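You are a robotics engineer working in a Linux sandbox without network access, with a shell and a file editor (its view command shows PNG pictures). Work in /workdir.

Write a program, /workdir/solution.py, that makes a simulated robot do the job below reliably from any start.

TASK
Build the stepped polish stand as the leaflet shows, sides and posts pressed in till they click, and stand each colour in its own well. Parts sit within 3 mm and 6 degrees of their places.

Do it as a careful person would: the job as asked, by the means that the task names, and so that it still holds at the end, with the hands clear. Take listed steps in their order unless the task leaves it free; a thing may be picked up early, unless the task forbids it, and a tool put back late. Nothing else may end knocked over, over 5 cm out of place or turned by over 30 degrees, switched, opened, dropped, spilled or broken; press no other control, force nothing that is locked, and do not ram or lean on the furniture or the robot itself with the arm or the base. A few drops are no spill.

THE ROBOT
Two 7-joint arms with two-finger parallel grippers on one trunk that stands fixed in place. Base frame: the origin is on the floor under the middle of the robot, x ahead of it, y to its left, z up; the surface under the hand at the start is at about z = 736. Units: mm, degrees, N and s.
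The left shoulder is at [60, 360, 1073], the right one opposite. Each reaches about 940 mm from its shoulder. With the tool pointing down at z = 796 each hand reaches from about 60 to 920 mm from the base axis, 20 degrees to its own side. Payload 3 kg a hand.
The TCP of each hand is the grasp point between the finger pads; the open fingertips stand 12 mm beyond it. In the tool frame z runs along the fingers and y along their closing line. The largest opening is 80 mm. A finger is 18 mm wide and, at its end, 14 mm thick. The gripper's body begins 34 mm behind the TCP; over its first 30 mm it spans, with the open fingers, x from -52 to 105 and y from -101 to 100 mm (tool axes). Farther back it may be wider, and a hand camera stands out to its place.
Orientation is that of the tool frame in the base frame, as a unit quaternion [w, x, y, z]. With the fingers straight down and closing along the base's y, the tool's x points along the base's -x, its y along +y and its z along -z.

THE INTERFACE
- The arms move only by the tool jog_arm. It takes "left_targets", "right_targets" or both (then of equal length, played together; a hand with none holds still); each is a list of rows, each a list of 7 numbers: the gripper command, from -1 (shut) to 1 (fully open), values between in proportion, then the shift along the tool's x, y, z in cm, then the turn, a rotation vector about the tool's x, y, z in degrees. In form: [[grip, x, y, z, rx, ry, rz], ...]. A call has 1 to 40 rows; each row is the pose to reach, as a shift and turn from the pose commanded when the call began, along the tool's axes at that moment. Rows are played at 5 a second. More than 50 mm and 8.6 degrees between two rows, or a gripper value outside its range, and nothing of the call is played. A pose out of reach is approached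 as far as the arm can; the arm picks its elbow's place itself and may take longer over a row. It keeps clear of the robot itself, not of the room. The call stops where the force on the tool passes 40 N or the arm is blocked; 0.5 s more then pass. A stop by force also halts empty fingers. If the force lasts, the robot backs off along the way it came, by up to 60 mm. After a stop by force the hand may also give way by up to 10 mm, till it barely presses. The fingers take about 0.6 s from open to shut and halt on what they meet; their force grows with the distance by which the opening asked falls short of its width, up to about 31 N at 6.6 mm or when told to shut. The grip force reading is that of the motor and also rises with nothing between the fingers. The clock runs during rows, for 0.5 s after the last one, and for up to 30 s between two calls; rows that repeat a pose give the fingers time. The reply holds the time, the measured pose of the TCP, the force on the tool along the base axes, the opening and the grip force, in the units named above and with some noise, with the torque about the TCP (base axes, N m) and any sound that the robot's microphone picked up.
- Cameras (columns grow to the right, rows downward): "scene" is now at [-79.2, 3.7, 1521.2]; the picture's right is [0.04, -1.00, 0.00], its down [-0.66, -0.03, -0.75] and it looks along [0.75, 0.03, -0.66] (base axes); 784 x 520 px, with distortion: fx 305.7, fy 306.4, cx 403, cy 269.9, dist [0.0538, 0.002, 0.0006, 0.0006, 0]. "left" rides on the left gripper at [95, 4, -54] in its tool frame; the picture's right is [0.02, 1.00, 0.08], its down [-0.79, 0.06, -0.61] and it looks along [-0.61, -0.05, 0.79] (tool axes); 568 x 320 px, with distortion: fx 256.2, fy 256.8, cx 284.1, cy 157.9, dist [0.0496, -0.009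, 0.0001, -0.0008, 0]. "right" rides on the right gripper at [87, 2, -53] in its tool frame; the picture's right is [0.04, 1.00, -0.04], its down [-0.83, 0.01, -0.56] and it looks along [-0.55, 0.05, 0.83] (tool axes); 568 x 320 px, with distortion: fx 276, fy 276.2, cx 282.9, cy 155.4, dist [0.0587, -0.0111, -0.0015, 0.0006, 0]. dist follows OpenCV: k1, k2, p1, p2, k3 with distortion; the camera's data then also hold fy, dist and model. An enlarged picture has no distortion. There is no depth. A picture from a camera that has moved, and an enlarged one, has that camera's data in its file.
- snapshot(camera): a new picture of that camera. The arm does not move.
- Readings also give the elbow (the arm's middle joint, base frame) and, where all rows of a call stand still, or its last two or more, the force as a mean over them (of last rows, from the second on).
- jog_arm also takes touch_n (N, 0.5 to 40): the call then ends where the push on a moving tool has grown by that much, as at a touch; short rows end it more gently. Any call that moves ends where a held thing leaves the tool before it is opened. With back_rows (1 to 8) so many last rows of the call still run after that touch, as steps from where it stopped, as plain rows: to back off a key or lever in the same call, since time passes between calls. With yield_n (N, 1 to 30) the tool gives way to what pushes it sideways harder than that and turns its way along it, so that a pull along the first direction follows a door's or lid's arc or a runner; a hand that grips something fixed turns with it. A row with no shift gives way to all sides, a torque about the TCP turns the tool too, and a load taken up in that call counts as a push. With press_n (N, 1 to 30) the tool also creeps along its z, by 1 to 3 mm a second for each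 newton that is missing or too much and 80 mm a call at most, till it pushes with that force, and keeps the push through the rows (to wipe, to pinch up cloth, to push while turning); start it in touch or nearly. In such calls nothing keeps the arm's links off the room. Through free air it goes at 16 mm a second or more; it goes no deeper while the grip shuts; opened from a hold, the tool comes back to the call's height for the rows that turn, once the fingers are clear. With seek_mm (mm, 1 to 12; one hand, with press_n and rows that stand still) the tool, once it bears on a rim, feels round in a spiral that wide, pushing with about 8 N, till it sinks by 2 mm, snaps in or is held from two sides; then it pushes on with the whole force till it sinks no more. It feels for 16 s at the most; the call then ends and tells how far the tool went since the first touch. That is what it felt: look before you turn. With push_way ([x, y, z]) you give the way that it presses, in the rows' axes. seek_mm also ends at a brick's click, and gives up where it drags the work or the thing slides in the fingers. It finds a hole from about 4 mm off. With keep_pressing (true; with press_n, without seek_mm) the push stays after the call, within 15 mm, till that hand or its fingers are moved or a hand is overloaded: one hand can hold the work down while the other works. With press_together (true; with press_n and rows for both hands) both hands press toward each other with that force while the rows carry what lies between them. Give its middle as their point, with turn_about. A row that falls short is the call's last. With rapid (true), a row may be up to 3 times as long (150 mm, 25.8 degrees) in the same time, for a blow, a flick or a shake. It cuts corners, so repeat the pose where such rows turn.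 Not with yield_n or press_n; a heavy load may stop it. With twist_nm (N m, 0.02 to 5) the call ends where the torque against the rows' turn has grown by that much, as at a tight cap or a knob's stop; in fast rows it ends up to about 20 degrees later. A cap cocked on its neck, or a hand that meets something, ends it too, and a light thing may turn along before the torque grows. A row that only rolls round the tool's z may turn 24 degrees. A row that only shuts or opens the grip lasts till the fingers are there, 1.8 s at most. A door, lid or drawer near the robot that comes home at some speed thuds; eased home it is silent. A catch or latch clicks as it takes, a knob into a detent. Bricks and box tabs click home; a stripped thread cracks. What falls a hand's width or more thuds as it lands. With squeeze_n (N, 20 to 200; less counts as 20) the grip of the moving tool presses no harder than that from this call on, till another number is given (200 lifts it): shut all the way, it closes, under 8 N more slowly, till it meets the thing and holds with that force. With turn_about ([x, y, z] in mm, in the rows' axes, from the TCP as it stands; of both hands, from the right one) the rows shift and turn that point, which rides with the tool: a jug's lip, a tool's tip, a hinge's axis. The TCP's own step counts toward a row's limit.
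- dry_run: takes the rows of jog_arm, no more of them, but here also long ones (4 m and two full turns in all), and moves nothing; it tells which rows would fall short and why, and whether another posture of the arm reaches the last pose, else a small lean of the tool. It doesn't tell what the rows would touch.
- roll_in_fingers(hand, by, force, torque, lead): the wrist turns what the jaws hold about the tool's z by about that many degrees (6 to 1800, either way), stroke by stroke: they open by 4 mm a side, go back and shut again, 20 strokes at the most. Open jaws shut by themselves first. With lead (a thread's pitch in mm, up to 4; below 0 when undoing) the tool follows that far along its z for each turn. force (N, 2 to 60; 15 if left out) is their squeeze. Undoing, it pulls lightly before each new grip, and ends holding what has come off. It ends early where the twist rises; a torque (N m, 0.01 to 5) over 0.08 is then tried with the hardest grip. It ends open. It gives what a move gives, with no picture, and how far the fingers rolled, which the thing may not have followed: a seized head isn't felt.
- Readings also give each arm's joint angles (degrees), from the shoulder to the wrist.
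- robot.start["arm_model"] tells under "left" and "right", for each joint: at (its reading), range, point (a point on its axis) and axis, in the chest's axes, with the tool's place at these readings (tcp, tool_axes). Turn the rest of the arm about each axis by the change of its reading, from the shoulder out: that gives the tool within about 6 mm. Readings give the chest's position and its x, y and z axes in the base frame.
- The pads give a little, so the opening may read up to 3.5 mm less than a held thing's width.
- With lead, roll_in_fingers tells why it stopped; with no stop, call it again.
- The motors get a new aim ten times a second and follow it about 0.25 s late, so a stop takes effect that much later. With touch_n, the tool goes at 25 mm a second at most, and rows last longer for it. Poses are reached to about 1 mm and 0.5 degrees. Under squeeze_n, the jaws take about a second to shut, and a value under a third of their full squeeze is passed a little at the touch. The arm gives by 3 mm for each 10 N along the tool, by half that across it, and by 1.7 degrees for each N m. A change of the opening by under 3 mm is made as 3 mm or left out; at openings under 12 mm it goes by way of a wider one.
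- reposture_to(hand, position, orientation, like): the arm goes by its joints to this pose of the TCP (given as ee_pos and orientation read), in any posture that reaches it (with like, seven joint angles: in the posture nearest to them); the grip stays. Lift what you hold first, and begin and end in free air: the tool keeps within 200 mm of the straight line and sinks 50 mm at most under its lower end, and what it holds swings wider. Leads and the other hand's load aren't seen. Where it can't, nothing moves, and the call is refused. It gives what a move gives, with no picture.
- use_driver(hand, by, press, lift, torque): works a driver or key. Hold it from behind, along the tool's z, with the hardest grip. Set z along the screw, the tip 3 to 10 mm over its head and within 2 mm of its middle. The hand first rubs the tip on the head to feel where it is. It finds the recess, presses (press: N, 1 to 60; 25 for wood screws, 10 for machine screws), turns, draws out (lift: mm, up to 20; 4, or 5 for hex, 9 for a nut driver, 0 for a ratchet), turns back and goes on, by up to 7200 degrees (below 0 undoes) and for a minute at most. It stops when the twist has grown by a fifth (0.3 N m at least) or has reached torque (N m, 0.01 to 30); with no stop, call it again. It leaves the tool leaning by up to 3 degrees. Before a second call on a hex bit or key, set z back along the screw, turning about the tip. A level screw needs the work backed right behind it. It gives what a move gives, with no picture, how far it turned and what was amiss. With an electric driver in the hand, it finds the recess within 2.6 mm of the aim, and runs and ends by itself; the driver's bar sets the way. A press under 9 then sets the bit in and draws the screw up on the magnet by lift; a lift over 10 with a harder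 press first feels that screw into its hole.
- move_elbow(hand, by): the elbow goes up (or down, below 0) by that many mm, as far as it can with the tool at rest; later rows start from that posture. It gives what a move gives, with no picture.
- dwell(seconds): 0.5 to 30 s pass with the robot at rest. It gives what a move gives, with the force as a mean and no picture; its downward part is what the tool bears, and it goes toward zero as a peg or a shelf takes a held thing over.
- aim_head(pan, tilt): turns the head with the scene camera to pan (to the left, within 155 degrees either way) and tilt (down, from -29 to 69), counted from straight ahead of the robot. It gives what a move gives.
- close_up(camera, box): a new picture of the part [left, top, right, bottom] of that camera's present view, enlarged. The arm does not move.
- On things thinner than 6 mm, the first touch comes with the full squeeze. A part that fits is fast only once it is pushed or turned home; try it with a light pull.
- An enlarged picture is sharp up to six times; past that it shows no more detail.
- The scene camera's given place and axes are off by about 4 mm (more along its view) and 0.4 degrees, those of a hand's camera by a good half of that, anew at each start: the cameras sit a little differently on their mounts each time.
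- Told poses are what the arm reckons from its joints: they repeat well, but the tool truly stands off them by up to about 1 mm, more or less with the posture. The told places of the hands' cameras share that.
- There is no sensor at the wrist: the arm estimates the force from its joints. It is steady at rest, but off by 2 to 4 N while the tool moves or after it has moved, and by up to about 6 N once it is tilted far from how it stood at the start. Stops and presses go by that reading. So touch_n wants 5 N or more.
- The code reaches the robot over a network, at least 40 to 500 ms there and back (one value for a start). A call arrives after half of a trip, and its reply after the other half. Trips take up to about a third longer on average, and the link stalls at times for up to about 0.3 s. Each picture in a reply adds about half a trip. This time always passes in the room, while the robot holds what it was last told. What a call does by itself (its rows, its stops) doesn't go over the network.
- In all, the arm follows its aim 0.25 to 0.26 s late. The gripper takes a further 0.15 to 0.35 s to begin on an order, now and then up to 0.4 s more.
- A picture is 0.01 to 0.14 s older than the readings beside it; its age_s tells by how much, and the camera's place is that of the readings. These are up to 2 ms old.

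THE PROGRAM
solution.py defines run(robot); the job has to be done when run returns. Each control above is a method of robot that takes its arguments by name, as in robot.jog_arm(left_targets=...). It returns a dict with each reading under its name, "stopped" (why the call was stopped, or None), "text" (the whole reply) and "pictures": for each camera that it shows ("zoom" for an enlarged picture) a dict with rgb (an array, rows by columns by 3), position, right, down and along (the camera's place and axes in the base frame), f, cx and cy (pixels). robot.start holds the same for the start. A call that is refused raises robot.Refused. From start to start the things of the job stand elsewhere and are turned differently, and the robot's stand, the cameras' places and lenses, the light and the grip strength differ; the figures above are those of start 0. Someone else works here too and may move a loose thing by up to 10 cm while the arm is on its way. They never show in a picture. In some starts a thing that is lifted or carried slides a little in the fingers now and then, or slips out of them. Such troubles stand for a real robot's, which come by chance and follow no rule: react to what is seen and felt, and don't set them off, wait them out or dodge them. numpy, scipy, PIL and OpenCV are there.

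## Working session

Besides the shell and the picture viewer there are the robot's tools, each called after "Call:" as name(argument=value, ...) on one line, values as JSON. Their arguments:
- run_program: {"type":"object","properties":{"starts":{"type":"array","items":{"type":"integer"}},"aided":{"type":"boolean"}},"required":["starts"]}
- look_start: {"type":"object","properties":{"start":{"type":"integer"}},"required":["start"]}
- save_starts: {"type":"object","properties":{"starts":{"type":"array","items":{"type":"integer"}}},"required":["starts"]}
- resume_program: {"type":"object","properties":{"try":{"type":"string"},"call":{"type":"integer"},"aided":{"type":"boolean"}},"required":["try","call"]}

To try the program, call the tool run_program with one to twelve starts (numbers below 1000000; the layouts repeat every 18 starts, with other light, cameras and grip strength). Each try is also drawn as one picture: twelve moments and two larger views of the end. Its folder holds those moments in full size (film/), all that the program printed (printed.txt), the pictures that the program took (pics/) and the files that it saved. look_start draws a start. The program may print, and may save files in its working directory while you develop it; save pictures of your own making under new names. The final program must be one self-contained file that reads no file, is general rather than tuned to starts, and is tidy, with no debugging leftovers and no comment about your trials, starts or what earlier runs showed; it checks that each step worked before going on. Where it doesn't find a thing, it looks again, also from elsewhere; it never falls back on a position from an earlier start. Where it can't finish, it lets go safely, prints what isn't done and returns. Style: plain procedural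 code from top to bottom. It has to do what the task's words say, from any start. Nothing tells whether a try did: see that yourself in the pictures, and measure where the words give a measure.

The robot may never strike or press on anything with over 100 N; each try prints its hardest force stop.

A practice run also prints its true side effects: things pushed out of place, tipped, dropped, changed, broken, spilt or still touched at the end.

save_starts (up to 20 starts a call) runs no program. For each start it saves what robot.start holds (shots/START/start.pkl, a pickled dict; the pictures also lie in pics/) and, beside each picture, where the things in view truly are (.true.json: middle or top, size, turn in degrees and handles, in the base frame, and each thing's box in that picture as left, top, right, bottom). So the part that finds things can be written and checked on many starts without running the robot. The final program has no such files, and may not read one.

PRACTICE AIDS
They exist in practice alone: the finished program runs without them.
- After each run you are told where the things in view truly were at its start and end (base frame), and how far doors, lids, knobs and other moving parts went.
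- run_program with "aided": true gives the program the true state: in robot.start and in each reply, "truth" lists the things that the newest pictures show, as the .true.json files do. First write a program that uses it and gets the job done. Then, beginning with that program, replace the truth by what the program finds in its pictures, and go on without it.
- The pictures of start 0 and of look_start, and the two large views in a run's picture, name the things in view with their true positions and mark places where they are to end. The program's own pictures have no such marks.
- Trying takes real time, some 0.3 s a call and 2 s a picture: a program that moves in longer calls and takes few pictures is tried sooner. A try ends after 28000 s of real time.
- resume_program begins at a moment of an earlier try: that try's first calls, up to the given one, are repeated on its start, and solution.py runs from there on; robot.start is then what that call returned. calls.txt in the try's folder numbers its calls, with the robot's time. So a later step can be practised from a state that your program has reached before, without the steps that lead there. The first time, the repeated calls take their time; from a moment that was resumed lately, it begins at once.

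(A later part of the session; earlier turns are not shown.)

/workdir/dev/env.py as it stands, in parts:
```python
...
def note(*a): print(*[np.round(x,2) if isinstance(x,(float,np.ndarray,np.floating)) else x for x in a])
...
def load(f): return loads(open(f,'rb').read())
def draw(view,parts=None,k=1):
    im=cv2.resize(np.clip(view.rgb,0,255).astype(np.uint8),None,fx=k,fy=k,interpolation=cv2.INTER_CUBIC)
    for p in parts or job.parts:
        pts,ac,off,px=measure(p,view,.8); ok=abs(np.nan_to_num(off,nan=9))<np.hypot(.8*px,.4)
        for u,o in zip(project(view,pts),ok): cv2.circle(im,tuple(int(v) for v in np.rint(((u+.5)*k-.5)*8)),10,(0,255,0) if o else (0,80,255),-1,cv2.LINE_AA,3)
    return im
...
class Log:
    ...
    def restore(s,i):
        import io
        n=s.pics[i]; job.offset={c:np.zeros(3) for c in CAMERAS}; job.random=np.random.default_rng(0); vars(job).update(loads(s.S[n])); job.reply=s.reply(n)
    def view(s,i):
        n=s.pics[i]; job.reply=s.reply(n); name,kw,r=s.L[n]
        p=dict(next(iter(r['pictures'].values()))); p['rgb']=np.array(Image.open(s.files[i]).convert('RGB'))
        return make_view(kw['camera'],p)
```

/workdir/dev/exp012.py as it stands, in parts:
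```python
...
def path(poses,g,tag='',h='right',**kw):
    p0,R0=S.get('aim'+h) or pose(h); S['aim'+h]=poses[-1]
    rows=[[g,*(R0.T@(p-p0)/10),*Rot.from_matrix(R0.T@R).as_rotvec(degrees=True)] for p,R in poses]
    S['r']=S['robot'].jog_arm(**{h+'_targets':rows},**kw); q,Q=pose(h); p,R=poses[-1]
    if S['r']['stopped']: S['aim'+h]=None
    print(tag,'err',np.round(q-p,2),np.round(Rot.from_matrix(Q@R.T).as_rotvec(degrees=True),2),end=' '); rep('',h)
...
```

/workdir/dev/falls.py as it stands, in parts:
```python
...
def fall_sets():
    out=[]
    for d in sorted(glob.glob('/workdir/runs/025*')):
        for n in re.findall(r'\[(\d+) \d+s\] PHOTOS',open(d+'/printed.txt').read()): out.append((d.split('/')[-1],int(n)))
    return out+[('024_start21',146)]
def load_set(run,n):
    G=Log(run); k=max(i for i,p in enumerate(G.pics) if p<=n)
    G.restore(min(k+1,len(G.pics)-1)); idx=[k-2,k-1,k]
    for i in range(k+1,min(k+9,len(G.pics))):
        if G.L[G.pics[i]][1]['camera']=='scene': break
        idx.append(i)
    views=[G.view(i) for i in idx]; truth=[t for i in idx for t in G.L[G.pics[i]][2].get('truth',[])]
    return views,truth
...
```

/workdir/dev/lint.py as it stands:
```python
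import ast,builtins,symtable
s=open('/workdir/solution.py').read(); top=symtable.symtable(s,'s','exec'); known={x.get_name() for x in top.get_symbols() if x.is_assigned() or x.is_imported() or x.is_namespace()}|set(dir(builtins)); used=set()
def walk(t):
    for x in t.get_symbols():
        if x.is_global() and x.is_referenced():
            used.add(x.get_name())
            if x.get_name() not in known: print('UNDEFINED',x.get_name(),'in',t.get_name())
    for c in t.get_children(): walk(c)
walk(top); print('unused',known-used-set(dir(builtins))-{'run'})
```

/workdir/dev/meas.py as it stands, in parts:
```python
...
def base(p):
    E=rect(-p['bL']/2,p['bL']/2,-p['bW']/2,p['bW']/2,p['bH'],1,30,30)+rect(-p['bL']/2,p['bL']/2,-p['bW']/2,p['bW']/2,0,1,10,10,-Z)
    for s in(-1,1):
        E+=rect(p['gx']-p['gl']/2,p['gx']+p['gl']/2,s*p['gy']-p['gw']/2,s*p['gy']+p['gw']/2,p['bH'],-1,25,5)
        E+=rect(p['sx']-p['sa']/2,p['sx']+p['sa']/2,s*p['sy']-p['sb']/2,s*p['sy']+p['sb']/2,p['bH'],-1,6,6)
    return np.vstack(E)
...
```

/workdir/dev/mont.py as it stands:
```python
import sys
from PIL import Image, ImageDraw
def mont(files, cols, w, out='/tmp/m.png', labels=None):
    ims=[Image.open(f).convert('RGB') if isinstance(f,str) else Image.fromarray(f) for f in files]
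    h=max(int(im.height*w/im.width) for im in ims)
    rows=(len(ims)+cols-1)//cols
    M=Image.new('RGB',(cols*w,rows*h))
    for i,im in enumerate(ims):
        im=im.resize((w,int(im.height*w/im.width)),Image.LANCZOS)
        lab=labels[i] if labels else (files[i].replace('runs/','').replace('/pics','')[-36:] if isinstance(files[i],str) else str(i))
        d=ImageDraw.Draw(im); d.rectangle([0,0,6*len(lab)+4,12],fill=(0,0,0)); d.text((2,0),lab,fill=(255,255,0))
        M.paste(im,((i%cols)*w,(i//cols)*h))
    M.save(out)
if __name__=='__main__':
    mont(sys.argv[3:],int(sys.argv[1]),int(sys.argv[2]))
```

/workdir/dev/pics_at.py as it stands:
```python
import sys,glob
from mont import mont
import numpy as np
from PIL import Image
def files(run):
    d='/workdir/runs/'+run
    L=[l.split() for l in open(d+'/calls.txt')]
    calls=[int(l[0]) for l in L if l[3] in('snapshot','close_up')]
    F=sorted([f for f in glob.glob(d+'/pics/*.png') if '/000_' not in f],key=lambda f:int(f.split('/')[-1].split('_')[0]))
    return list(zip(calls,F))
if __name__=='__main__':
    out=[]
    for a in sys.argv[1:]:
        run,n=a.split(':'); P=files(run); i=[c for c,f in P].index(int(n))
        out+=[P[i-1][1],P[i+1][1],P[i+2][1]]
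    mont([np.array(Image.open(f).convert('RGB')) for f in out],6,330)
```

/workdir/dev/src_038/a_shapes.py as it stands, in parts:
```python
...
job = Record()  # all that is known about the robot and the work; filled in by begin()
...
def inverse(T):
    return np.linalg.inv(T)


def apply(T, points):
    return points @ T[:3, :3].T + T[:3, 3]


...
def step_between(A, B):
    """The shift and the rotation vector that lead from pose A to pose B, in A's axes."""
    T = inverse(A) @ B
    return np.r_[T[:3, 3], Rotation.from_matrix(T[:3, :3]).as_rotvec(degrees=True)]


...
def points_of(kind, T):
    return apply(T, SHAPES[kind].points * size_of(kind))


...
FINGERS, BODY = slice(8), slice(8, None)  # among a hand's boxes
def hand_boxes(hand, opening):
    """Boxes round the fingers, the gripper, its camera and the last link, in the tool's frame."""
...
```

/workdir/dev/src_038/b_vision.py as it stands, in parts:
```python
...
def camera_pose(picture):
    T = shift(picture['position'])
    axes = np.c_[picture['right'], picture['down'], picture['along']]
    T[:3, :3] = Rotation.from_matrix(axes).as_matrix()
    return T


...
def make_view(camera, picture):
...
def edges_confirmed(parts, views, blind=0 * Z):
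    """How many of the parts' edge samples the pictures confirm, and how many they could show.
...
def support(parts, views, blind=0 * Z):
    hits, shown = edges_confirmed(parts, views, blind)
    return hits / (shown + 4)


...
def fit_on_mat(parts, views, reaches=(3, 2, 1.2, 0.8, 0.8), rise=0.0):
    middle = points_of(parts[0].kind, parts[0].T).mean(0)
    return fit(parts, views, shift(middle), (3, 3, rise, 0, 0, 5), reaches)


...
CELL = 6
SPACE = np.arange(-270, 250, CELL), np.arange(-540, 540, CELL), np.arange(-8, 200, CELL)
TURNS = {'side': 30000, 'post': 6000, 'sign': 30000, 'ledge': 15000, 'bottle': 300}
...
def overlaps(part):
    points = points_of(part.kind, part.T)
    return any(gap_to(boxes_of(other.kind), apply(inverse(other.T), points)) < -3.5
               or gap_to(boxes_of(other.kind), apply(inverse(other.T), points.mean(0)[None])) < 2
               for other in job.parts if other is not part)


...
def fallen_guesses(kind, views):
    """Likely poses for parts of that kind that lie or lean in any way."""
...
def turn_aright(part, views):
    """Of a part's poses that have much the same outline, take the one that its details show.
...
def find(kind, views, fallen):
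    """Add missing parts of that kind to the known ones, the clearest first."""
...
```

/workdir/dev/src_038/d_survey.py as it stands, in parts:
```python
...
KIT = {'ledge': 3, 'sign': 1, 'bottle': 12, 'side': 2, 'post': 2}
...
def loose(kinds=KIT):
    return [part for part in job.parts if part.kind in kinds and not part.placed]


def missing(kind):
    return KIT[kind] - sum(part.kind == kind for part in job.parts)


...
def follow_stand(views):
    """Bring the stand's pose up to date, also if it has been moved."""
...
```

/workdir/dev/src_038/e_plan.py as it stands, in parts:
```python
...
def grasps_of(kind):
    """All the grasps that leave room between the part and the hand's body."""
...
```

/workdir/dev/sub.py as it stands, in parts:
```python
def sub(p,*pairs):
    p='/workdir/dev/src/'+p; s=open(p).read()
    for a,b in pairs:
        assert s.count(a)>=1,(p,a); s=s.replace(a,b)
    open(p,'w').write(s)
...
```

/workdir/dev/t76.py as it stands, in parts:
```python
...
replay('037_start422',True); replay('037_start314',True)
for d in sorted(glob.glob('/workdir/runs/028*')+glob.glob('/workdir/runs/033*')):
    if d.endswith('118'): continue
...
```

```bash
cd /workdir/dev; sed -n '/^def overlaps/,/^def distinct/p' src/b_vision.py; sed -n 140,295p src/a_shapes.py
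```

```text
def overlaps(part):
    points = points_of(part.kind, part.T)
    return any(gap_to(boxes_of(other.kind), apply(inverse(other.T), points)) < -3.5
               or gap_to(boxes_of(other.kind), apply(inverse(other.T), points.mean(0)[None])) < 2
               for other in job.parts if other is not part)


def free_spots(xs, ys):
    """A grid of places on the table or the base, given in the mat's frame, that no part covers."""
    spots = apply(job.mat, grid(xs, ys, [0]))
    for part in job.parts:
        if part is job.base:
            spots[covered(part, spots + 4 * Z)] += BASE_TOP * job.scale * Z
        else:
            spots = spots[~covered(part, spots + 4 * Z)]
    return spots


def upright_guesses(kind, views):
    """Likely places for parts of that kind that stand on the table or the base."""
    spacing = 2.5 if kind in ('bottle', 'post') else 3.5
    spots = free_spots(np.arange(-270, 220, spacing), np.arange(-520, 520, spacing))
    step = min(15, np.degrees(8 / np.ptp(SHAPES[kind].points[:, :2])))
    span = 180 if kind == 'sign' else 360 / SYMMETRY[kind]  # its two faces look alike
    rests = [turn(Z, yaw) for yaw in np.arange(0, span, step) + bearing(job.mat[:3, 0]) - 90]
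    for view in views[:7]:
        shown = spots[in_picture(view, project(view, spots + 30 * Z))]
        shown = shown[np.linalg.norm(shown - view.T[:3, 3], axis=1) < 2.3 * view.focal[0]]
        poses = tinted_poses(kind, view, shown, rests)
        for T in best_poses(kind, poses, view, spacing, 10 + 2 * missing(kind)):
            guess = new_part(kind, T)
            if not overlaps(guess) and fit_on_mat([guess], views) > 0.3:
                yield guess


def tinted_points(kind, points, views):
    """Which points show a kind's tint in most of the views that can see them."""
    yes, no, against = np.zeros(len(points)), np.zeros(len(points)), []
    for view in views:
        pixels = project(view, points)
        tinted = tint_mask(view, SHAPES[kind].tint)[cells(view, pixels)]
        yes += in_picture(view, pixels) & tinted
        against.append(in_picture(view, pixels) & ~tinted)
    for view, plain in zip(views, against):
        no[plain & (yes > 2)] += ~hidden(points[plain & (yes > 2)], view, job.base)
    return (yes > 2) & (yes > 2.4 * no)


def likely_space(kind, views):
    """Maps of the space over the table: where a missing part may be, and where it may rest."""
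    points, size = apply(job.mat, grid(*SPACE)), [len(axis) for axis in SPACE]
    solid = np.any([covered(part, points) for part in job.parts], 0).reshape(size)
    solid[:, :, 0] = True
    tinted = tinted_points(kind, points, views).reshape(size)
    if kind == 'sign':  # its band is too slight to fill the cells
        tinted = distance_transform_edt(~tinted) < 1.5
    (leaflet,) = (part for part in job.parts if part.kind == 'leaflet')
    margin = 25 if kind == 'bottle' else 5
    in_front = apply(inverse(leaflet.T), points)[:, 0].reshape(size) < -margin
    return tinted & in_front & ~solid, CELL * distance_transform_edt(~solid) < 45


def poses_within(kind, space, low):
    """Poses, turned any way, that have a shape's core in that space and its lowest point low."""
    margin, found = 240 // CELL, []
    space, low = np.pad(space, margin), np.flatnonzero(np.pad(space & low, margin))
    turns = Rotation.from_quat(job.random.normal(size=(TURNS[kind], 4))).as_matrix()
    cores = SHAPES[kind].core * size_of(kind) @ turns.transpose(0, 2, 1)
    lowest = cores[np.arange(len(turns)), cores[..., 2].argmin(1)]
    offsets = np.rint((cores - lowest[:, None]) / CELL).astype(int)
    for k, steps in enumerate(offsets @ space.strides):
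        left, misses = low, 0
        for step in steps:
            misses = misses + ~space.take(left + step)
            left, misses = left[misses <= len(steps) / 6], misses[misses <= len(steps) / 6]
        found.append(left * len(turns) + k)
    note('   cells', len(low), 'poses', sum(map(len, found)))
    index, k = np.divmod(job.random.permutation(np.concatenate(found))[:500000], len(turns))
    poses = np.tile(np.eye(4), (len(k), 1, 1))
    poses[:, :3, :3] = turns[k]
    poses[:, :3, 3] = CELL * (np.c_[np.unravel_index(index, space.shape)] - margin) - lowest[k]
    return job.mat @ shift([axis[0] for axis in SPACE]) @ poses


def fallen_guesses(kind, views):
    """Likely poses for parts of that kind that lie or lean in any way."""
    poses = poses_within(kind, *likely_space(kind, views))
    for samples, keep in ((14, 15000), (50, 3000)):
        poses = poses[np.argsort(-agreement(kind, poses, views, 5, samples))[:keep]]
    centre, extent = shift(SHAPES[kind].core.mean(0) * job.scale), SHAPES[kind].points.var(0)
    thin, _, long = np.eye(3)[np.argsort(extent)]
    spread = np.r_[1, 1, 1, np.degrees((extent.sum() - extent) ** -0.5)] / 2
    for T in distinct(poses, 12, 30):
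        changes = [turn(long, roll) @ turn(thin, flip)
                   for roll in range(0, 360, 12) for flip in (0, 180)]
        for slack in (4, 4, 3, 3, 2, 2, 1.5):
            near = T @ centre @ np.array(changes) @ inverse(centre)
            T = near[np.argmax(agreement(kind, near, views, slack, 50))]
            steps = job.random.normal(size=(120, 6)) * spread * slack
            changes = [np.eye(4), *map(from_step, steps)]
        guess = new_part(kind, T)
        if fit_freely(guess, views) > 0.3:
            yield guess


def agreement(kind, poses, views, slack, samples):
    """For each pose, its likeness in the views that show it best, judged by so many samples."""
    scores = np.zeros((len(views), len(poses)))
    middles = poses[:, :3] @ np.r_[points_of(kind, np.eye(4)).mean(0), 1]
    for score, view in zip(scores, views):
        shown = in_picture(view, project(view, middles))
        score[shown] = likeness(kind, poses[shown], view, slack, len(SHAPES[kind].edges) // samples)
    return np.sort(scores, 0)[-4:].mean(0)


def fit_freely(part, views):
    return fit([part], views, shift(points_of(part.kind, part.T).mean(0)), (3, 3, 3, 6, 6, 6))


def turn_aright(part, views):
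    """Of a part's poses that have much the same outline, take the one that its details show.

    All looks at the part have a vote in that. Tells whether it was a new one.
    """
    centre, known, poses = shift(boxes_of(part.kind)[..., 2].max() / 2 * Z), part.T, []
    for roll, flip in itertools.product((0, 90), (0, 180)):
        part.T = known @ centre @ turn(Z, roll) @ turn(X, flip) @ inverse(centre)
        poses.append(part.T)
        fit_freely(part, views)
        hits, shown = edges_confirmed([part], views)
        headstand = part.kind != 'ledge' and part.T[2, 2] < -0.99
        part.votes[len(poses) - 1] += hits - 0.5 * shown - 50 * headstand
    note('   aright', part.kind, part.votes)
    best = part.votes.argmax()
    part.T, part.votes = poses[best], part.votes[np.arange(4) ^ best]
    return best > 0


def find(kind, views, fallen):
    """Add missing parts of that kind to the known ones, the clearest first."""
    guesses = sorted(upright_guesses(kind, views), key=lambda guess: -support([guess], views))
    for guess in guesses[:4 * missing(kind)] if kind == 'post' else ():
        if support([guess], views) < 0.7:  # one of its long edges is easily taken for another
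            refit([guess], views)
    guesses += fallen_guesses(kind, views) if fallen else ()
    while missing(kind):
        guesses = [guess for guess in guesses if not overlaps(guess)]
        scores = [fit_on_mat([guess], views, (0.8,)) for guess in guesses]
        note('   best', kind, max(scores, default=0)) if fallen or missing(kind) == 1 or max(scores, default=0) < 0.7 else 0
        if max(scores, default=0) < (0.62 if fallen else 0.65):
            break
        job.parts.append(guesses.pop(int(np.argmax(scores))))
        if (fallen or kind == 'post') and turn_aright(job.parts[-1], views):
            fit_on_mat(job.parts[-1:], views, rise=1.0 * fallen)


def covered(part, points):
    local = apply(inverse(part.T), points)
    return np.any([((local > low) & (local < high)).all(1) for low, high in boxes_of(part.kind)], 0)


def distinct(poses, distance, count):

def shape(edges, boxes, tint=None, core=(), points=None, spacing=9):
    """Edge samples, boxes that hold the part, and inner points that show its tint."""
    if points is None:
        points = np.vstack([skin(low, high, spacing) for low, high in boxes])
    return Record(edges=np.vstack(edges), boxes=np.array(boxes, float), tint=tint,
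                  core=np.array(core, float), points=points)


def base_shape():
    edges = rectangle(-92, 92, -115, 115, BASE_TOP)
    for s in (-1, 1):
        for x, y, a, b in ((GROOVE_X, s * GROOVE_Y, 71, 5), (SOCKET_X, s * SOCKET_Y, 8.5, 8.5)):
            edges += rectangle(x - a, x + a, y - b, y + b, BASE_TOP, outward=-1)
    return shape(edges, [((-92, -115, 0), (92, 115, BASE_TOP))], 'wood',
                 grid((-80, 0, 80), (-90, -30, 30, 90), [BASE_TOP]))


def side_shape():
    half, below = 4.4, 0
    edges = rectangle(-70.3, 70.3, -half, half, 0, -Z) + uprights(70.3, 1, half, 0, 86)
    edges.append(line((70.3, -half, 86), (70.3, half, 86), Z, X))
    boxes, core = [], []
    for x, top in STEPS:
        edges += rectangle(x - 23.4, x + 23.4, -half, half, top)[:3]
        edges += uprights(x - 23.4, -1, half, below, top) + flanks(x, (top + 2, top + 8), (3, 3), 3)
        boxes += [((x - 23.4, -half, 0), (x + 23.4, half, top)),
                  ((x - 2.6, -2.6, top), (x + 2.6, 2.6, top + 12))]
        core += [(x + dx, 0, top - dz) for dx, dz in ((-17, 6), (17, 6), (0, 16))]
        below = top
    return shape(edges, boxes, 'pink', core + [(62, 0, 50), (35, 0, 45), (62, 0, 25)])


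def post_shape():
    half, floor, top = 7.85, FORK_FLOOR, POST_TOP
    edges = rectangle(-half, half, -half, half, 0, -Z)
    for s in (-1, 1):
        edges += uprights(s * half, s, half, 0, top) + uprights(s * 2.9, -s, half, floor, top - 2)
        edges += [line((s * x, -half, z), (s * x, half, z), Z, face) for x, z, face in
                  ((half, top, s * X), (4.2, top, Z), (2.9, top - 2, -s * X))]
        edges += [line((a, s * half, z), (b, s * half, z), Z, s * Y) for a, b, z in
                  ((-7.3, -4.7, top), (-2.9, 2.9, floor), (4.7, 7.3, top))]
        edges.append(line((s * half, -half, floor), (s * half, half, floor), s * X, s * X, 4))
    boxes = [((-half, -half, 0), (half, half, floor)), ((-half, -half, floor), (-3.3, half, top)),
             ((3.3, -half, floor), (half, half, top))]
    return shape(edges, boxes, 'wood', grid([0], [0], np.linspace(178, 35, 12)),
                 skin(boxes[0][0], boxes[2][1], 9))


def sign_shape():
    edges = rectangle(-2.5, 2.5, -100, 100, 54) + rectangle(-2.5, 2.5, -100, 100, 0, -Z)
    edges += uprights(-2.5, -1, 100, 0, 54) + uprights(2.5, 1, 100, 0, 54)
    edges += [line((2.5 * s, -100, 18.5), (2.5 * s, 100, 18.5), s * X, s * X) for s in (-1, 1)]
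    return shape(edges, [((-2.5, -100, 0), (2.5, 100, 54))], 'pink',
                 grid([0], (-92, 92, -72, 72), (8, 13)))


def ledge_shape():
    edges = rectangle(-22, 22, -113, 113, LEDGE_TOP)
    edges += [samples[::3] for samples in rectangle(-22, 22, -113, 113, 0, -Z)]
    edges += [ring(y, LEDGE_TOP, 15.5, 20) for y in WELLS_Y]
    edges += [ring(y, z, 3.65, 10, 0, up) for y in (-GROOVE_Y, GROOVE_Y)
              for z, up in ((0, -1), (LEDGE_TOP, 1))]
    box = (-22, -113, 0), (22, 113, LEDGE_TOP)
    points = np.vstack([skin(*box, 9)] + [ring(y, LEDGE_TOP, 15.5, 20)[:, :3] for y in WELLS_Y])
    for y in WELLS_Y:
        points = points[np.hypot(points[:, 0], points[:, 1] - y) > 15.4]
    return shape(edges, [box], 'wood', grid((-15, 15), (-104, 104, -63, 63, -21, 21), [9]), points)


def bottle_shape():
    edges = [ring(0, CAP_TOP, 8, 20, -1, 0.6), ring(0, 72.5, 8.3, 20, 1, 0.3),
             ring(0, 39.8, 8.9, 16, 1, -0.3), ring(0, 1.2, 13.8, 16, 1, -0.3)]
    edges += flanks(0, (49, 71), (8.9, 8.3), 7) + flanks(0, (6, 30), (14, 14.55), 7)
    profile = ((0, 13.5), (12, 14), (24, 14.3), (35, 14.5), (48, 9), (62, 8.5), (76, 8.3))
    return shape(edges, [((-14.5, -14.5, 0), (14.5, 14.5, 39)), ((-9, -9, 39), (9, 9, 76))], 'odd',
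                 grid([0], [0], (20, 44, 50, 56, 62, 68)),
                 np.vstack([ring(0, z, radius, 14)[:, :3] for z, radius in profile]))


def on_chart(x, y):
    """Where the leaflet's view from above shows the point x, y of the base."""
    return np.stack([0 * x, 0.369 * y - 100.3, 0.369 * x + 44.7], -1)


def leaflet_shape():
    """An A3 board with the frames of the steps and the outline of the view from above."""
    strokes = [((0, -200, z), (0, 200, z)) for z in (6.5, 94, 180, 267)]
    strokes += [((0, y, 94 if abs(y) == 100 else 6.5), (0, y, 267)) for y in range(-200, 201, 100)]
    board = np.array([(0, 209, 0), (0, -209, 0), (0, -209, 298), (0, 209, 298)])
    chart = on_chart(np.array([-92, -92, 92, 92]), np.array([115, -115, -115, 115]))
    for corners in (board, chart):
        strokes += zip(corners, np.roll(corners, 1, 0))
    return shape([line(a, b, -X, -X, 14) for a, b in strokes], [((0, -210, 0), (3, 210, 298))],
                 spacing=14)


def pads_shape():
    """The tips of the open fingers with their pads, in the tool's frame."""
    strokes = np.array([((8.7, 49.3, -4.4), (8.7, 49.2, 8.5)), ((8.7, 42, 9.15), (8.7, 48, 9.15)),
                        ((8.7, 42, -5.65), (8.7, 48, -5.65)), ((-8.7, 42, -5.6), (-8.7, 48, -5.6)),
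                        ((8.7, 54.1, -4), (8.7, 54.1, 8)), ((8.7, 56.9, -8), (8.7, 59.6, -12)),
                        ((8.7, 46, -8), (8.7, 41.7, -12))])
    edges = [line(a, b, X, X, 8) for a, b in np.concatenate([strokes, strokes * (1, -1, 1)])]
    return shape(edges, [((-9, -54, -6), (9, 54, 12))])


SHAPES = {'base': base_shape(), 'side': side_shape(), 'post': post_shape(), 'sign': sign_shape(),
          'ledge': ledge_shape(), 'bottle': bottle_shape(), 'leaflet': leaflet_shape(),
          'pads': pads_shape()}


def new_part(kind, T):
    return Record(kind=kind, T=T, placed=False, colour=None, votes=np.zeros(4))


def size_of(kind):
    return 1.0 if kind in ('leaflet', 'pads') else job.scale


def points_of(kind, T):
    return apply(T, SHAPES[kind].points * size_of(kind))


def boxes_of(kind):
    return SHAPES[kind].boxes * size_of(kind)


def gap_to(boxes, points):
    """The least distance from the points to the boxes; below 0 if one lies inside."""
    if not len(points):
        return np.inf
    out = np.maximum(boxes[:, None, 0] - points, points - boxes[:, None, 1])
    return (np.sqrt((np.maximum(out, 0) ** 2).sum(-1)) + np.minimum(out.max(-1), 0)).min()


FINGERS, BODY = slice(8), slice(8, None)  # among a hand's boxes


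def hand_boxes(hand, opening):
    """Boxes round the fingers, the gripper, its camera and the last link, in the tool's frame."""
    y, camera = opening / 2, job.mount[hand][:3, 3]
    finger = np.array([((-9, y, -9), (9, y + 14, 12)), ((-10, y + 1, -16), (10, y + 18, -9)),
                       ((-10, y + 1, -23), (10, y + 21.5, -16)),
                       ((-11, y + 1, -36), (11, y + 27, -23))])
    mirrored = np.sort(finger * (1, -1, 1), axis=1)
    body = [((-21, -102, -56), (21, 102, -34)), ((-31, -103, -101), (31, 103, -56)),
            ((-53, -26, -92), (-20, 26, -43)), (camera - (24, 18, 27), camera + (21, 18, 17)),
            ((30, -10, -104), (90, 10, -60)),
            ((-45, -28, -165), (45, 28, -100)), ((-28, -45, -165), (28, 45, -100)),
            ((0, 0, -165), (72, 72, -122))]
    return np.concatenate([finger, mirrored, body])
```

```bash
cd /workdir/dev; cat build.py debug.py; cat ../runs/038_start530/pics/009_left.json; python3 build.py debug; python3 lint.py
```

```text
import glob,sys,pickle,base64,zlib
def source(): return ''.join(open(f).read() for f in sorted(glob.glob('/workdir/dev/'+__import__('os').environ.get('SRC','src')+'/*.py')))
if __name__=='__main__':
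    s=source()
    if 'debug' not in sys.argv: s=''.join(l for l in s.splitlines(True) if not (l.strip().startswith('note(') or l.rstrip().endswith('#D')))
    for a in sys.argv[1:]:
        if a.startswith('state='):
            d,n=a[6:].split(':'); L,S=pickle.load(open(f'/workdir/runs/{d}/log.pkl','rb')); k=max(k for k in S if k<=int(n))
            s+=f'''

def restore_state(robot):
    import pickle, base64, zlib, io
    class U(pickle.Unpickler):
        def find_class(s, m, n): return Record if n == 'SimpleNamespace' else super().find_class(m, n)
    vars(job).update(U(io.BytesIO(zlib.decompress(base64.b64decode({base64.b64encode(zlib.compress(S[k]))!r})))).load())
    job.robot = robot; job.reply = robot.dwell(seconds=0.5); job.aim = {{h: tool_pose(h) for h in HANDS}}
    job.grasps = {{kind: grasps_of(kind) for kind in KIT}}
'''
        else: s+='\n\n'+open(f'/workdir/dev/{a}.py').read()
    open('/workdir/solution.py','w').write(s); print(len(s.split('\n')),'lines')
import pickle, time as _time, traceback
np.set_printoptions(precision=2, suppress=True, linewidth=200)
import types
Record.__reduce__ = lambda s: (types.SimpleNamespace, (), vars(s))
_LOG = []; _SNAP = {}
class _Spy:
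    def __init__(s, robot): s._r = robot; s.start = robot.start; s.Refused = robot.Refused; s._keep('start', {}, robot.start)
    def _keep(s, name, kw, r):
        r = dict(r); r['pictures'] = {c: {k: v for k, v in p.items() if k != 'rgb'} for c, p in r.get('pictures', {}).items()}
        _LOG.append((name, kw, r))
    def __getattr__(s, name):
        def call(**kw):
            if name in ('snapshot', 'close_up'): _snap()
            r = getattr(s._r, name)(**kw); s._keep(name, kw, r); return r
        return call
def _snap():
    _SNAP[len(_LOG)] = pickle.dumps({k: (Record(**dict(vars(v), rgb=None, image=None, edge_distance=None)) if k == 'wide' else v) for k, v in vars(job).items() if k not in ('robot', 'reply', 'grasps')})
def note(*a): print('[%d %.0fs]' % (len(_LOG) - 1, job.reply['time_s']), *[np.round(x, 2) if isinstance(x, (float, np.ndarray, np.floating)) else x for x in a])
_run = run
def run(robot):
    t = _time.process_time()
    try: _run(_Spy(robot))
    except Exception: print(traceback.format_exc())
    finally:
        pickle.dump((_LOG, _SNAP), open('log.pkl', 'wb')); print('cpu', round(_time.process_time() - t)); print(' ' * 3000)
{"position": [694.3, 455.3, 1059.3], "right": [0.4249, -0.8972, 0.1212], "down": [-0.8801, -0.378, 0.2875], "along": [-0.2121, -0.2288, -0.9501], "f": 230.1, "cx": 293.8, "cy": 162.5, "fy": 230.9, "dist": [0.0777, -0.0293, 0.0007, -0.001, 0], "model": "radial", "age_s": 0.024}2279 lines
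unused set()
```

Call:
run_program(starts=[530])

```text
start 530: the program ran to its end; ended at 981 s after 552 calls; force stops 0; side effects: none; picture: runs/039_start530/film.png
truly, at the start (base frame, mm): header sign middle [585.0, 645.0, 768.0], turned 121.0 degrees; bottle ledge middle [417.0, 528.0, 749.0], turned -59.0 degrees; green tester bottle middle [708.0, 253.0, 778.0], turned 165.0 degrees; beige tester bottle middle [772.0, 149.0, 778.0], turned -25.0 degrees; pink tester bottle middle [786.0, 96.0, 778.0], turned 164.0 degrees; red tester bottle middle [658.0, 163.0, 778.0], turned 25.0 degrees; bottle ledge middle [473.0, 571.0, 749.0], turned 118.0 degrees; blue tester bottle middle [699.0, 45.0, 778.0], turned -51.0 degrees; teal tester bottle middle [602.0, 184.0, 778.0], turned -100.0 degrees; black tester bottle middle [662.0, 96.0, 778.0], turned -167.0 degrees; orange tester bottle middle [741.0, 39.0, 778.0], turned 62.0 degrees; bottle ledge middle [523.0, 620.0, 749.0], turned 127.0 degrees; purple tester bottle middle [623.0, 121.0, 778.0], turned 136.0 degrees; white tester bottle middle [702.0, 108.0, 778.0], turned 176.0 degrees; brown tester bottle middle [639.0, 210.0, 778.0], turned 153.0 degrees; yellow tester bottle middle [745.0, 193.0, 778.0], turned 162.0 degrees
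truly, at the end (base frame, mm): header sign middle [699.0, 420.0, 931.0], turned 121.0 degrees; bottle ledge middle [666.0, 400.0, 837.0], turned -59.0 degrees; green tester bottle middle [562.0, 405.0, 813.0], turned 112.0 degrees; beige tester bottle middle [582.0, 373.0, 813.0], turned 51.0 degrees; pink tester bottle middle [603.0, 339.0, 813.0], turned -159.0 degrees; red tester bottle middle [623.0, 306.0, 813.0], turned 131.0 degrees; bottle ledge middle [592.0, 355.0, 781.0], turned 121.0 degrees; blue tester bottle middle [599.0, 429.0, 841.0], turned -5.0 degrees; teal tester bottle middle [619.0, 396.0, 841.0], turned -84.0 degrees; black tester bottle middle [640.0, 362.0, 841.0], turned -164.0 degrees; orange tester bottle middle [659.0, 329.0, 841.0], turned 115.0 degrees; bottle ledge middle [629.0, 378.0, 809.0], turned 121.0 degrees; purple tester bottle middle [635.0, 450.0, 869.0], turned 136.0 degrees; white tester bottle middle [656.0, 417.0, 869.0], turned -56.0 degrees; brown tester bottle middle [675.0, 383.0, 869.0], turned -26.0 degrees; yellow tester bottle middle [696.0, 349.0, 869.0], turned 162.0 degrees
```

```bash
cd /workdir/dev; grep -E "PLAN|pick look" ../runs/039_start530/printed.txt | head -12; export OMP_NUM_THREADS=1; cat > clean.py <<'E'
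from env import *
import json
from pics_at import files
def clean_view(run,call):
    f=dict(files(run))[call]; p=json.load(open(f[:-3]+'json')); p['rgb']=np.array(Image.open(f).convert('RGB'))
    cam=f[:-4].split('_')[-1]; cam='scene' if cam=='zoom' else cam
    v=make_view(cam,p)
    v.hands=[] if cam=='scene' else [(camera_pose(p)@inverse(job.mount[cam]),hand_boxes(cam,80)[FINGERS])]
    return v
E
cat > t81.py <<'E'
from clean import *
def setup():
    G=Log('039_start530')
    i=[i for i in range(len(G.pics)) if (G.restore(i) or sum(p.placed for p in job.parts)==3)][1]
    G.restore(i); job.parts=[p for p in job.parts if p.placed or p.kind!='post']; job.grasps={k:grasps_of(k) for k in KIT}
    return G,i
if __name__=='__main__':
  G,i=setup(); print(i,G.pics[i])
  for calls in ((133,134,135,137,139,142,144),(154,155,156,158,160,163,165),(185,186,187,189,191,194,196)):
    views=[clean_view('038_start530',c) for c in calls]
    follow_stand(views)
    n=len(job.parts); find('post',views,False)
    for p in job.parts[n:]:
        print('found',step_between(job.base.T,p.T),[tuple(np.round(edges_confirmed([p],[v]))) for v in views])
        mont([draw(v,[p],1) for v in views],4,480)
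    job.parts=job.parts[:n]
  print('left post',step_between(job.base.T,job.steps[1][0].part.T))
  views=[clean_view('038_start530',c) for c in (154,155,156,158,160,163,165,168,170,172,174,177,179,181,183)]
  for g in fallen_guesses('post',views): print(step_between(job.base.T,g.T),round(support([g],views),2),overlaps(g))
E
python3 t81.py
```

```text
[30 108s] PLAN left side left cost 3.86 at [ 0.    0.   48.07] tilt 5.0 w 8.32 None
[32 118s] pick look 0.8 [-0.74 -2.09 -0.23  0.    0.    0.26]
[59 159s] PLAN right side left cost 2.5 at [ 0.    0.   48.07] tilt 5.0 w 8.32 None
[61 164s] pick look 0.9 [-0.73 -1.66 -0.23  0.    0.    0.37]
[87 203s] PLAN left post left cost 1.14 at [  0.     0.   146.06] tilt 30.0 w 14.79 None
[89 209s] pick look 0.77 [ 0.41  0.57 -0.02  0.    0.    0.4 ]
[115 252s] PLAN right post left cost 2.72 at [  0.     0.   146.06] tilt 30.0 w 14.79 None
[118 263s] pick look 0.89 [ 1.54 -0.71 -0.02  0.    0.    0.75]
[141 299s] PLAN sign left cost 0.46 at [ 0.    0.   33.28] tilt -0.0 w 4.62 None
[143 308s] pick look 0.79 [ 1.95 -2.83 -0.02  0.    0.   -0.06]
[171 346s] PLAN bottom ledge left cost 0.95 at [ 0.    0.   14.24] tilt 5.0 w 40.67 None
[173 354s] pick look 0.94 [ 1.42  1.26 -0.85  0.    0.   -0.03]
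28 125
stand from head 0.9 [-0.69 -0.18 -0.   -0.   -0.    0.05]
   best post 0.65
   aright post [77.04 -1.48 22.51 -8.98]
found [54.36 65.21 19.78  0.   -0.   -0.04] [(np.float64(109.0), np.float64(128.0)), (np.float64(0.0), np.float64(0.0)), (np.float64(103.0), np.float64(128.0)), (np.float64(7.0), np.float64(42.0)), (np.float64(52.0), np.float64(118.0)), (np.float64(16.0), np.float64(26.0)), (np.float64(12.0), np.float64(14.0))]
stand from head 0.9 [ 0.01  0.03  0.    0.    0.   -0.01]
   best post 0.67
   aright post [ 84.04  -8.48  11.51 -16.48]
found [50.38 65.29 19.78  0.   -0.    0.8 ] [(np.float64(118.0), np.float64(128.0)), (np.float64(0.0), np.float64(0.0)), (np.float64(118.0), np.float64(128.0)), (np.float64(8.0), np.float64(43.0)), (np.float64(68.0), np.float64(155.0)), (np.float64(17.0), np.float64(26.0)), (np.float64(7.0), np.float64(16.0))]
stand from head 0.9 [-0.05  0.   -0.   -0.   -0.    0.01]
   best post 0.64
left post [68.71 65.    7.43  0.   -0.   -0.  ]
   cells 11036 poses 2429196
[-67.06 -84.33  28.87 -71.43 -72.33 -73.7 ] 0.39 True
[-42.89 -83.11  50.16 -64.57  91.43  79.1 ] 0.33 True
[-36.06 -88.78  44.24 -33.54 108.67  89.88] 0.36 True
[-55.6   83.8   17.09  84.69  30.33 -42.77] 0.43 True
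[-14.06 -86.23  23.37 -31.38 108.16 104.37] 0.4 True
[ -49.89   68.21   32.16   30.87 -100.89  101.64] 0.35 False
[-11.99 -88.3   25.87 -86.99 -33.57 -36.03] 0.38 True
[ -73.26   84.45   36.22   46.11 -101.77   94.01] 0.36 True
[-58.89 -84.13  45.6  -84.25  44.64  35.58] 0.35 False
[-71.13 -96.56  24.23 -83.51   7.24   7.5 ] 0.35 False
[-71.77 -67.93  26.39 -72.73 -54.25 -66.66] 0.35 False
[-68.37 -83.31  40.56 -35.71 106.16  91.99] 0.32 False
[ 85.05 -92.58  -7.72  24.21 -82.29 -21.38] 0.37 True
[-25.71 -85.03  23.44 -55.3   83.96  83.61] 0.44 True
[ -75.42   83.98   38.16   47.69 -107.38   96.11] 0.37 True
[ -78.23  -82.22   25.91  -49.1   -97.01 -100.99] 0.32 False
[  -4.36  -60.33   25.2   -29.64 -102.68  -91.29] 0.31 True
[ -2.68 -92.07  56.06 -83.62  71.67  65.07] 0.31 True
[-77.65 -64.93  -3.93 -42.4  -95.75 -98.35] 0.51 True
[-75.49 -83.88  21.59 -76.91 -53.57 -54.04] 0.45 True
[ -5.01 -84.8   25.79 -63.92  77.17  72.91] 0.47 True
[-34.19  86.89  37.28  33.58 -98.9   99.63] 0.33 False
[-31.2  -89.54  41.33 -38.43 104.57  90.72] 0.36 False
[-41.35 -88.35  40.13 -74.87 -75.05 -77.18] 0.4 False
[-28.35 -64.86  30.24 -67.33 -65.34 -58.76] 0.34 False
[-68.03 -86.21  14.14 -35.9   98.31 106.78] 0.36 True
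[-27.85  67.12  33.84  58.2  -73.54  70.31] 0.38 False
```

```bash
cd /workdir/dev; export OMP_NUM_THREADS=1; cat falls.py | head -40; cat t25.py; cat > t82.py <<'E'
from env import *
R={}
for d in sorted(glob.glob('/workdir/runs/033*')+glob.glob('/workdir/runs/028*')+glob.glob('/workdir/runs/039*')):
    if d.endswith('118'): continue
    G=Log(d.split('/')[-1]); G.restore(14); views=[G.view(i) for i in range(7,14)]
    assert [v.camera for v in views]==['scene']*3+['left']*2+['right']*2
    for p in loose():
        a=edges_confirmed([p],views[:3]); b=edges_confirmed([p],views[3:])
        R.setdefault(p.kind,[]).append(((a[0]+4)/(a[1]+.01),(b[0]+4)/(b[1]+.01),b[1],support([p],views)))
for k,v in R.items(): print(k,len(v),'\n',np.sort(v,0)[[0,1,2,len(v)//2]].T)
E
python3 t82.py
```

```text
from env import *
import re
def fall_sets():
    out=[]
    for d in sorted(glob.glob('/workdir/runs/025*')):
        for n in re.findall(r'\[(\d+) \d+s\] PHOTOS',open(d+'/printed.txt').read()): out.append((d.split('/')[-1],int(n)))
    return out+[('024_start21',146)]
def load_set(run,n):
    G=Log(run); k=max(i for i,p in enumerate(G.pics) if p<=n)
    G.restore(min(k+1,len(G.pics)-1)); idx=[k-2,k-1,k]
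    for i in range(k+1,min(k+9,len(G.pics))):
        if G.L[G.pics[i]][1]['camera']=='scene': break
        idx.append(i)
    views=[G.view(i) for i in idx]; truth=[t for i in idx for t in G.L[G.pics[i]][2].get('truth',[])]
    return views,truth
def tile(ims,cols,f='/tmp/m.png'):
    h=max(i.shape[0] for i in ims); w=max(i.shape[1] for i in ims); R=-(-len(ims)//cols); M=np.zeros((R*h,cols*w,3),np.uint8)
    for j,im in enumerate(ims): M[j//cols*h:j//cols*h+im.shape[0],j%cols*w:j%cols*w+im.shape[1]]=im
    Image.fromarray(M).save(f)
if __name__=='__main__':
    ims=[]
    for j,(run,n) in enumerate(fall_sets()):
        views,truth=load_set(run,n); print(j,run,n,len(views),{t['name'] for t in truth if 'tester' not in t['name']})
        for v in (views[2],views[0],views[1]):
            im=cv2.resize(v.rgb.astype(np.uint8),(330,219),interpolation=cv2.INTER_AREA); cv2.putText(im,str(j),(4,16),0,.6,(255,255,0),2); ims.append(im)
    tile(ims,6)
from falls import *
import os
for j in map(int,sys.argv[1:]):
    run,n=fall_sets()[j]; views,truth=load_set(run,n); out={}
    for kind in KIT:
        if not missing(kind): continue
        t=time.time(); gs=list(fallen_guesses(kind,views)); out[kind]=gs
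        sc=[(support([g],views),g) for g in gs if not overlaps(g)]; sc.sort(key=lambda x:-x[0])
        print(j,kind,missing(kind),'%.0fs'%(time.time()-t),' | '.join('%.2f r%d %s'%(s,g.rank,np.round(apply(inverse(job.mat),points_of(kind,g.T).mean(0))).astype(int).tolist()) for s,g in sc[:7]),flush=True)
    pickle.dump({k:[g.T for g in v] for k,v in out.items()},open(f'/tmp/fg{j}.pkl','wb'))
ledge 60 
 [[  0.96   0.97   0.97   1.  ]
 [  0.86   0.88   0.89   0.96]
 [365.18 368.18 374.19 545.27]
 [  0.89   0.91   0.92   0.96]]
sign 20 
 [[  0.87   0.88   0.89   0.92]
 [  0.55   0.57   0.59   0.76]
 [228.11 300.15 306.15 408.2 ]
 [  0.7    0.71   0.73   0.8 ]]
bottle 236 
 [[  0.44   0.62   0.65   0.93]
 [  0.53   0.61   0.65   0.84]
 [ 77.04  77.04  97.05 131.07]
 [  0.66   0.66   0.67   0.82]]
side 38 
 [[  0.87   0.89   0.89   0.95]
 [  0.71   0.73   0.73   0.79]
 [294.15 363.18 364.18 483.24]
 [  0.79   0.81   0.82   0.84]]
post 39 
 [[  0.59   0.67   0.67   0.89]
 [  0.59   0.59   0.66   0.76]
 [160.08 176.09 182.09 326.16]
 [  0.66   0.67   0.67   0.77]]
```

```bash
cd /workdir/dev; export OMP_NUM_THREADS=1; ls exp*; cat exp032.py 2>/dev/null | head -30; cat > /tmp/e.py <<'E'
import sys; sys.path.insert(0,'/workdir/dev')
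from sub import *
sub('b_vision.py',('np.arange(-270, 250, CELL)','np.arange(-270, 340, CELL)'),
('''    in_front = apply(inverse(leaflet.T), points)[:, 0].reshape(size) < -margin
    return tinted & in_front & ~solid, CELL''','''    x, y, _ = apply(inverse(leaflet.T), points).T
    exposed = ((x < -margin) | (abs(y) > 210 + margin)).reshape(size)
    return tinted & exposed & ~solid, CELL'''),
('''def find(kind, views, fallen):
''','''def admit(guess, views):
    """Add a guess to the known parts, unless it lives on the edges of a like part behind it."""
    alike = [part for part in job.parts if part.kind == guess.kind]
    before = edges_confirmed(alike, views)
    job.parts.append(guess)
    hits, shown = np.subtract(edges_confirmed(alike + [guess], views), before)
    if hits < 0.65 * shown: note('   admit', guess.kind, hits / shown, support([guess], views))  #D
    if hits < 0.56 * shown:
        job.parts.pop()
    return guess in job.parts


def find(kind, views, fallen):
'''),
('''        job.parts.append(guesses.pop(int(np.argmax(scores))))
        if (fallen or kind == 'post') and turn_aright(job.parts[-1], views):
            fit_on_mat(job.parts[-1:], views, rise=1.0 * fallen)
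''','''        best = guesses.pop(int(np.argmax(scores)))
        if admit(best, views) and (fallen or kind == 'post') and turn_aright(best, views):
            fit_on_mat([best], views, rise=1.0 * fallen)
'''))
E
python3 /tmp/e.py; sed -i 's/for g in fallen_guesses(.post.,views): print/for g in list(fallen_guesses("post",views))[:6]: print/' t81.py; time python3 t81.py
```

```text
exp007.py
exp012.py
exp017.py
exp021.py
exp024.py
exp025.py
exp027.py
exp029.py
exp035.py
exp037.py
28 125
stand from head 0.9 [-0.69 -0.18 -0.   -0.   -0.    0.05]
   best post 0.65
   admit post 0.21 0.65
   best post 0.65
   admit post 0.22 0.65
   best post 0.62
stand from head 0.9 [ 0.01  0.03  0.    0.    0.   -0.01]
   best post 0.67
   admit post 0.37 0.67
   best post 0.65
   admit post 0.22 0.65
   best post 0.66
   admit post 0.22 0.66
   best post 0.62
stand from head 0.9 [-0.05  0.   -0.   -0.   -0.    0.01]
   best post 0.64
left post [68.71 65.    7.43  0.   -0.   -0.  ]
   cells 11621 poses 2434977
[-23.85  54.53  -7.07  27.54 -97.94  85.73] 0.41 True
[ 119.02 -309.91    6.93   -1.35   92.76    2.74] 0.79 False
[-55.94  63.99   3.08  40.33 -98.52  89.11] 0.4 True
[-75.94 -82.34  46.72 -94.46 -27.14 -38.77] 0.3 False
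[ 119.21 -309.96    6.56   71.19   72.61   70.51] 0.75 False
[-71.62 -86.7   17.51 -54.22 -93.7  -97.36] 0.58 True
real	1m36.617s
user	1m36.021s
sys	0m0.560s
```

```bash
cd /workdir/dev; export OMP_NUM_THREADS=1; cat > t83.py <<'E'
from env import *
import env
def note(*a):
    if 'admit' in a[0]: print(*[np.round(x,2) if isinstance(x,(float,np.floating)) else x for x in a])
env.note=note
for d in sorted(glob.glob('/workdir/runs/033*')+glob.glob('/workdir/runs/028*')+glob.glob('/workdir/runs/039*')):
    if d.endswith('118'): continue
    G=Log(d.split('/')[-1]); G.restore(14); views=[G.view(i) for i in range(7,14)]
    old=loose(); job.parts=[p for p in job.parts if p not in old]
    for p in old: admit(p,views)
    print(d[-12:],{k:missing(k) for k in KIT if missing(k)})
E
cat > t84.py <<'E'
from falls import *
import env
def note(*a):
    if 'admit' in a[0]: print(*[np.round(x,2) if isinstance(x,(float,np.floating)) else x for x in a])
env.note=note
for j,(run,n) in enumerate(fall_sets()):
    views,truth=load_set(run,n); k=len(job.parts); t=time.time()
    for p in job.parts: p.votes=np.zeros(4)
    for kind in filter(missing,KIT): find(kind,views,True)
    print(j,'%.0fs'%(time.time()-t),{k:missing(k) for k in KIT if missing(k)},' | '.join('%s %.2f %s'%(p.kind,support([p],views),np.round(apply(inverse(job.mat),points_of(p.kind,p.T).mean(0))).astype(int).tolist()) for p in job.parts[k:]),flush=True)
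E
python3 t83.py; (python3 t84.py > /tmp/new.txt 2>&1 & sleep 3; SRC=src_038 python3 t84.py > /tmp/old.txt 2>&1; wait); paste -d'\n' /tmp/old.txt <(grep -v admit /tmp/new.txt); grep admit /tmp/new.txt
```

```text
028_start109 {}
028_start111 {}
028_start114 {}
028_start115 {}
028_start116 {'bottle': 4, 'side': 2}
028_start120 {}
028_start124 {}
033_start198 {}
033_start200 {}
033_start202 {}
033_start203 {}
033_start204 {}
033_start206 {}
033_start207 {'post': 1}
033_start209 {}
033_start211 {}
033_start212 {}
033_start213 {}
033_start215 {}
039_start530 {}
Still running in the background as job /tmp/bash_jobs.1000/1c51f2fb5c40 (pid 15937).
```

```bash
sleep 200; paste -d'\n' /tmp/old.txt <(grep -v admit /tmp/new.txt) | cut -c1-200; grep admit /tmp/new.txt
```

```text
0 70s {} post 0.78 [75, -166, 21]
0 69s {} post 0.78 [75, -166, 21]
1 127s {} ledge 0.97 [-131, 241, 8] | post 0.84 [68, -57, 112] | post 0.77 [75, -166, 21]
1 128s {} ledge 0.97 [-131, 241, 8] | post 0.84 [68, -57, 112] | post 0.77 [75, -166, 21]
2 26s {} side 0.81 [55, -212, 18]
2 26s {} side 0.81 [55, -212, 18]
3 104s {} sign 0.77 [56, 269, 12] | side 0.84 [55, -212, 19] | post 0.72 [-32, 15, 28]
3 104s {} sign 0.77 [56, 269, 12] | side 0.84 [55, -212, 19] | post 0.72 [-32, 15, 28]
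4 65s {} post 0.73 [158, -136, 0]
4 66s {} post 0.73 [158, -136, 0]
5 145s {'ledge': 1, 'sign': 1} post 0.80 [135, -217, 54] | post 0.75 [158, -136, -1]
5 148s {'ledge': 1, 'sign': 1} post 0.80 [135, -217, 54] | post 0.75 [158, -136, -1]
6 93s {'bottle': 1} post 0.86 [-72, -376, 7]
6 94s {'bottle': 1} post 0.86 [-72, -376, 7]
7 164s {'bottle': 1, 'post': 1} ledge 0.96 [-15, 256, 15] | post 0.82 [-115, -11, 7]
7 167s {'bottle': 1, 'post': 1} ledge 0.96 [-15, 256, 15] | post 0.81 [-115, -11, 7]
8 26s {} side 0.82 [-33, -51, 53]
8 26s {} side 0.82 [-33, -51, 53]
9 131s {} sign 0.73 [60, 48, 45] | side 0.81 [-33, -51, 53] | post 0.71 [68, -45, 109]
9 132s {} sign 0.73 [60, 48, 45] | side 0.81 [-33, -51, 53] | post 0.71 [68, -45, 109]
10 66s {} sign 0.81 [66, 213, 26] | side 0.91 [-146, -9, 34]
10 66s {} sign 0.81 [66, 213, 26] | side 0.91 [-146, -9, 34]
11 159s {} ledge 0.92 [-61, 4, 28] | sign 0.82 [66, 212, 26] | bottle 0.74 [9, -167, 14] | side 0.91 [-146, -9, 34] | side 0.82 [-13, -217, 32]
11 160s {} ledge 0.92 [-61, 4, 28] | sign 0.82 [66, 212, 26] | bottle 0.73 [9, -167, 14] | side 0.91 [-146, -9, 34] | side 0.81 [-13, -217, 32]
12 28s {} side 0.89 [-13, -35, 24]
12 29s {} side 0.89 [-13, -35, 24]
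13 126s {} sign 0.80 [-90, 39, 23] | side 0.87 [-13, -35, 24] | post 0.73 [101, -359, 91]
13 128s {} sign 0.80 [-90, 39, 23] | side 0.87 [-13, -35, 24] | post 0.73 [101, -359, 91]
14 57s {} post 0.79 [71, -357, 91]
14 56s {} post 0.79 [71, -357, 91]
```

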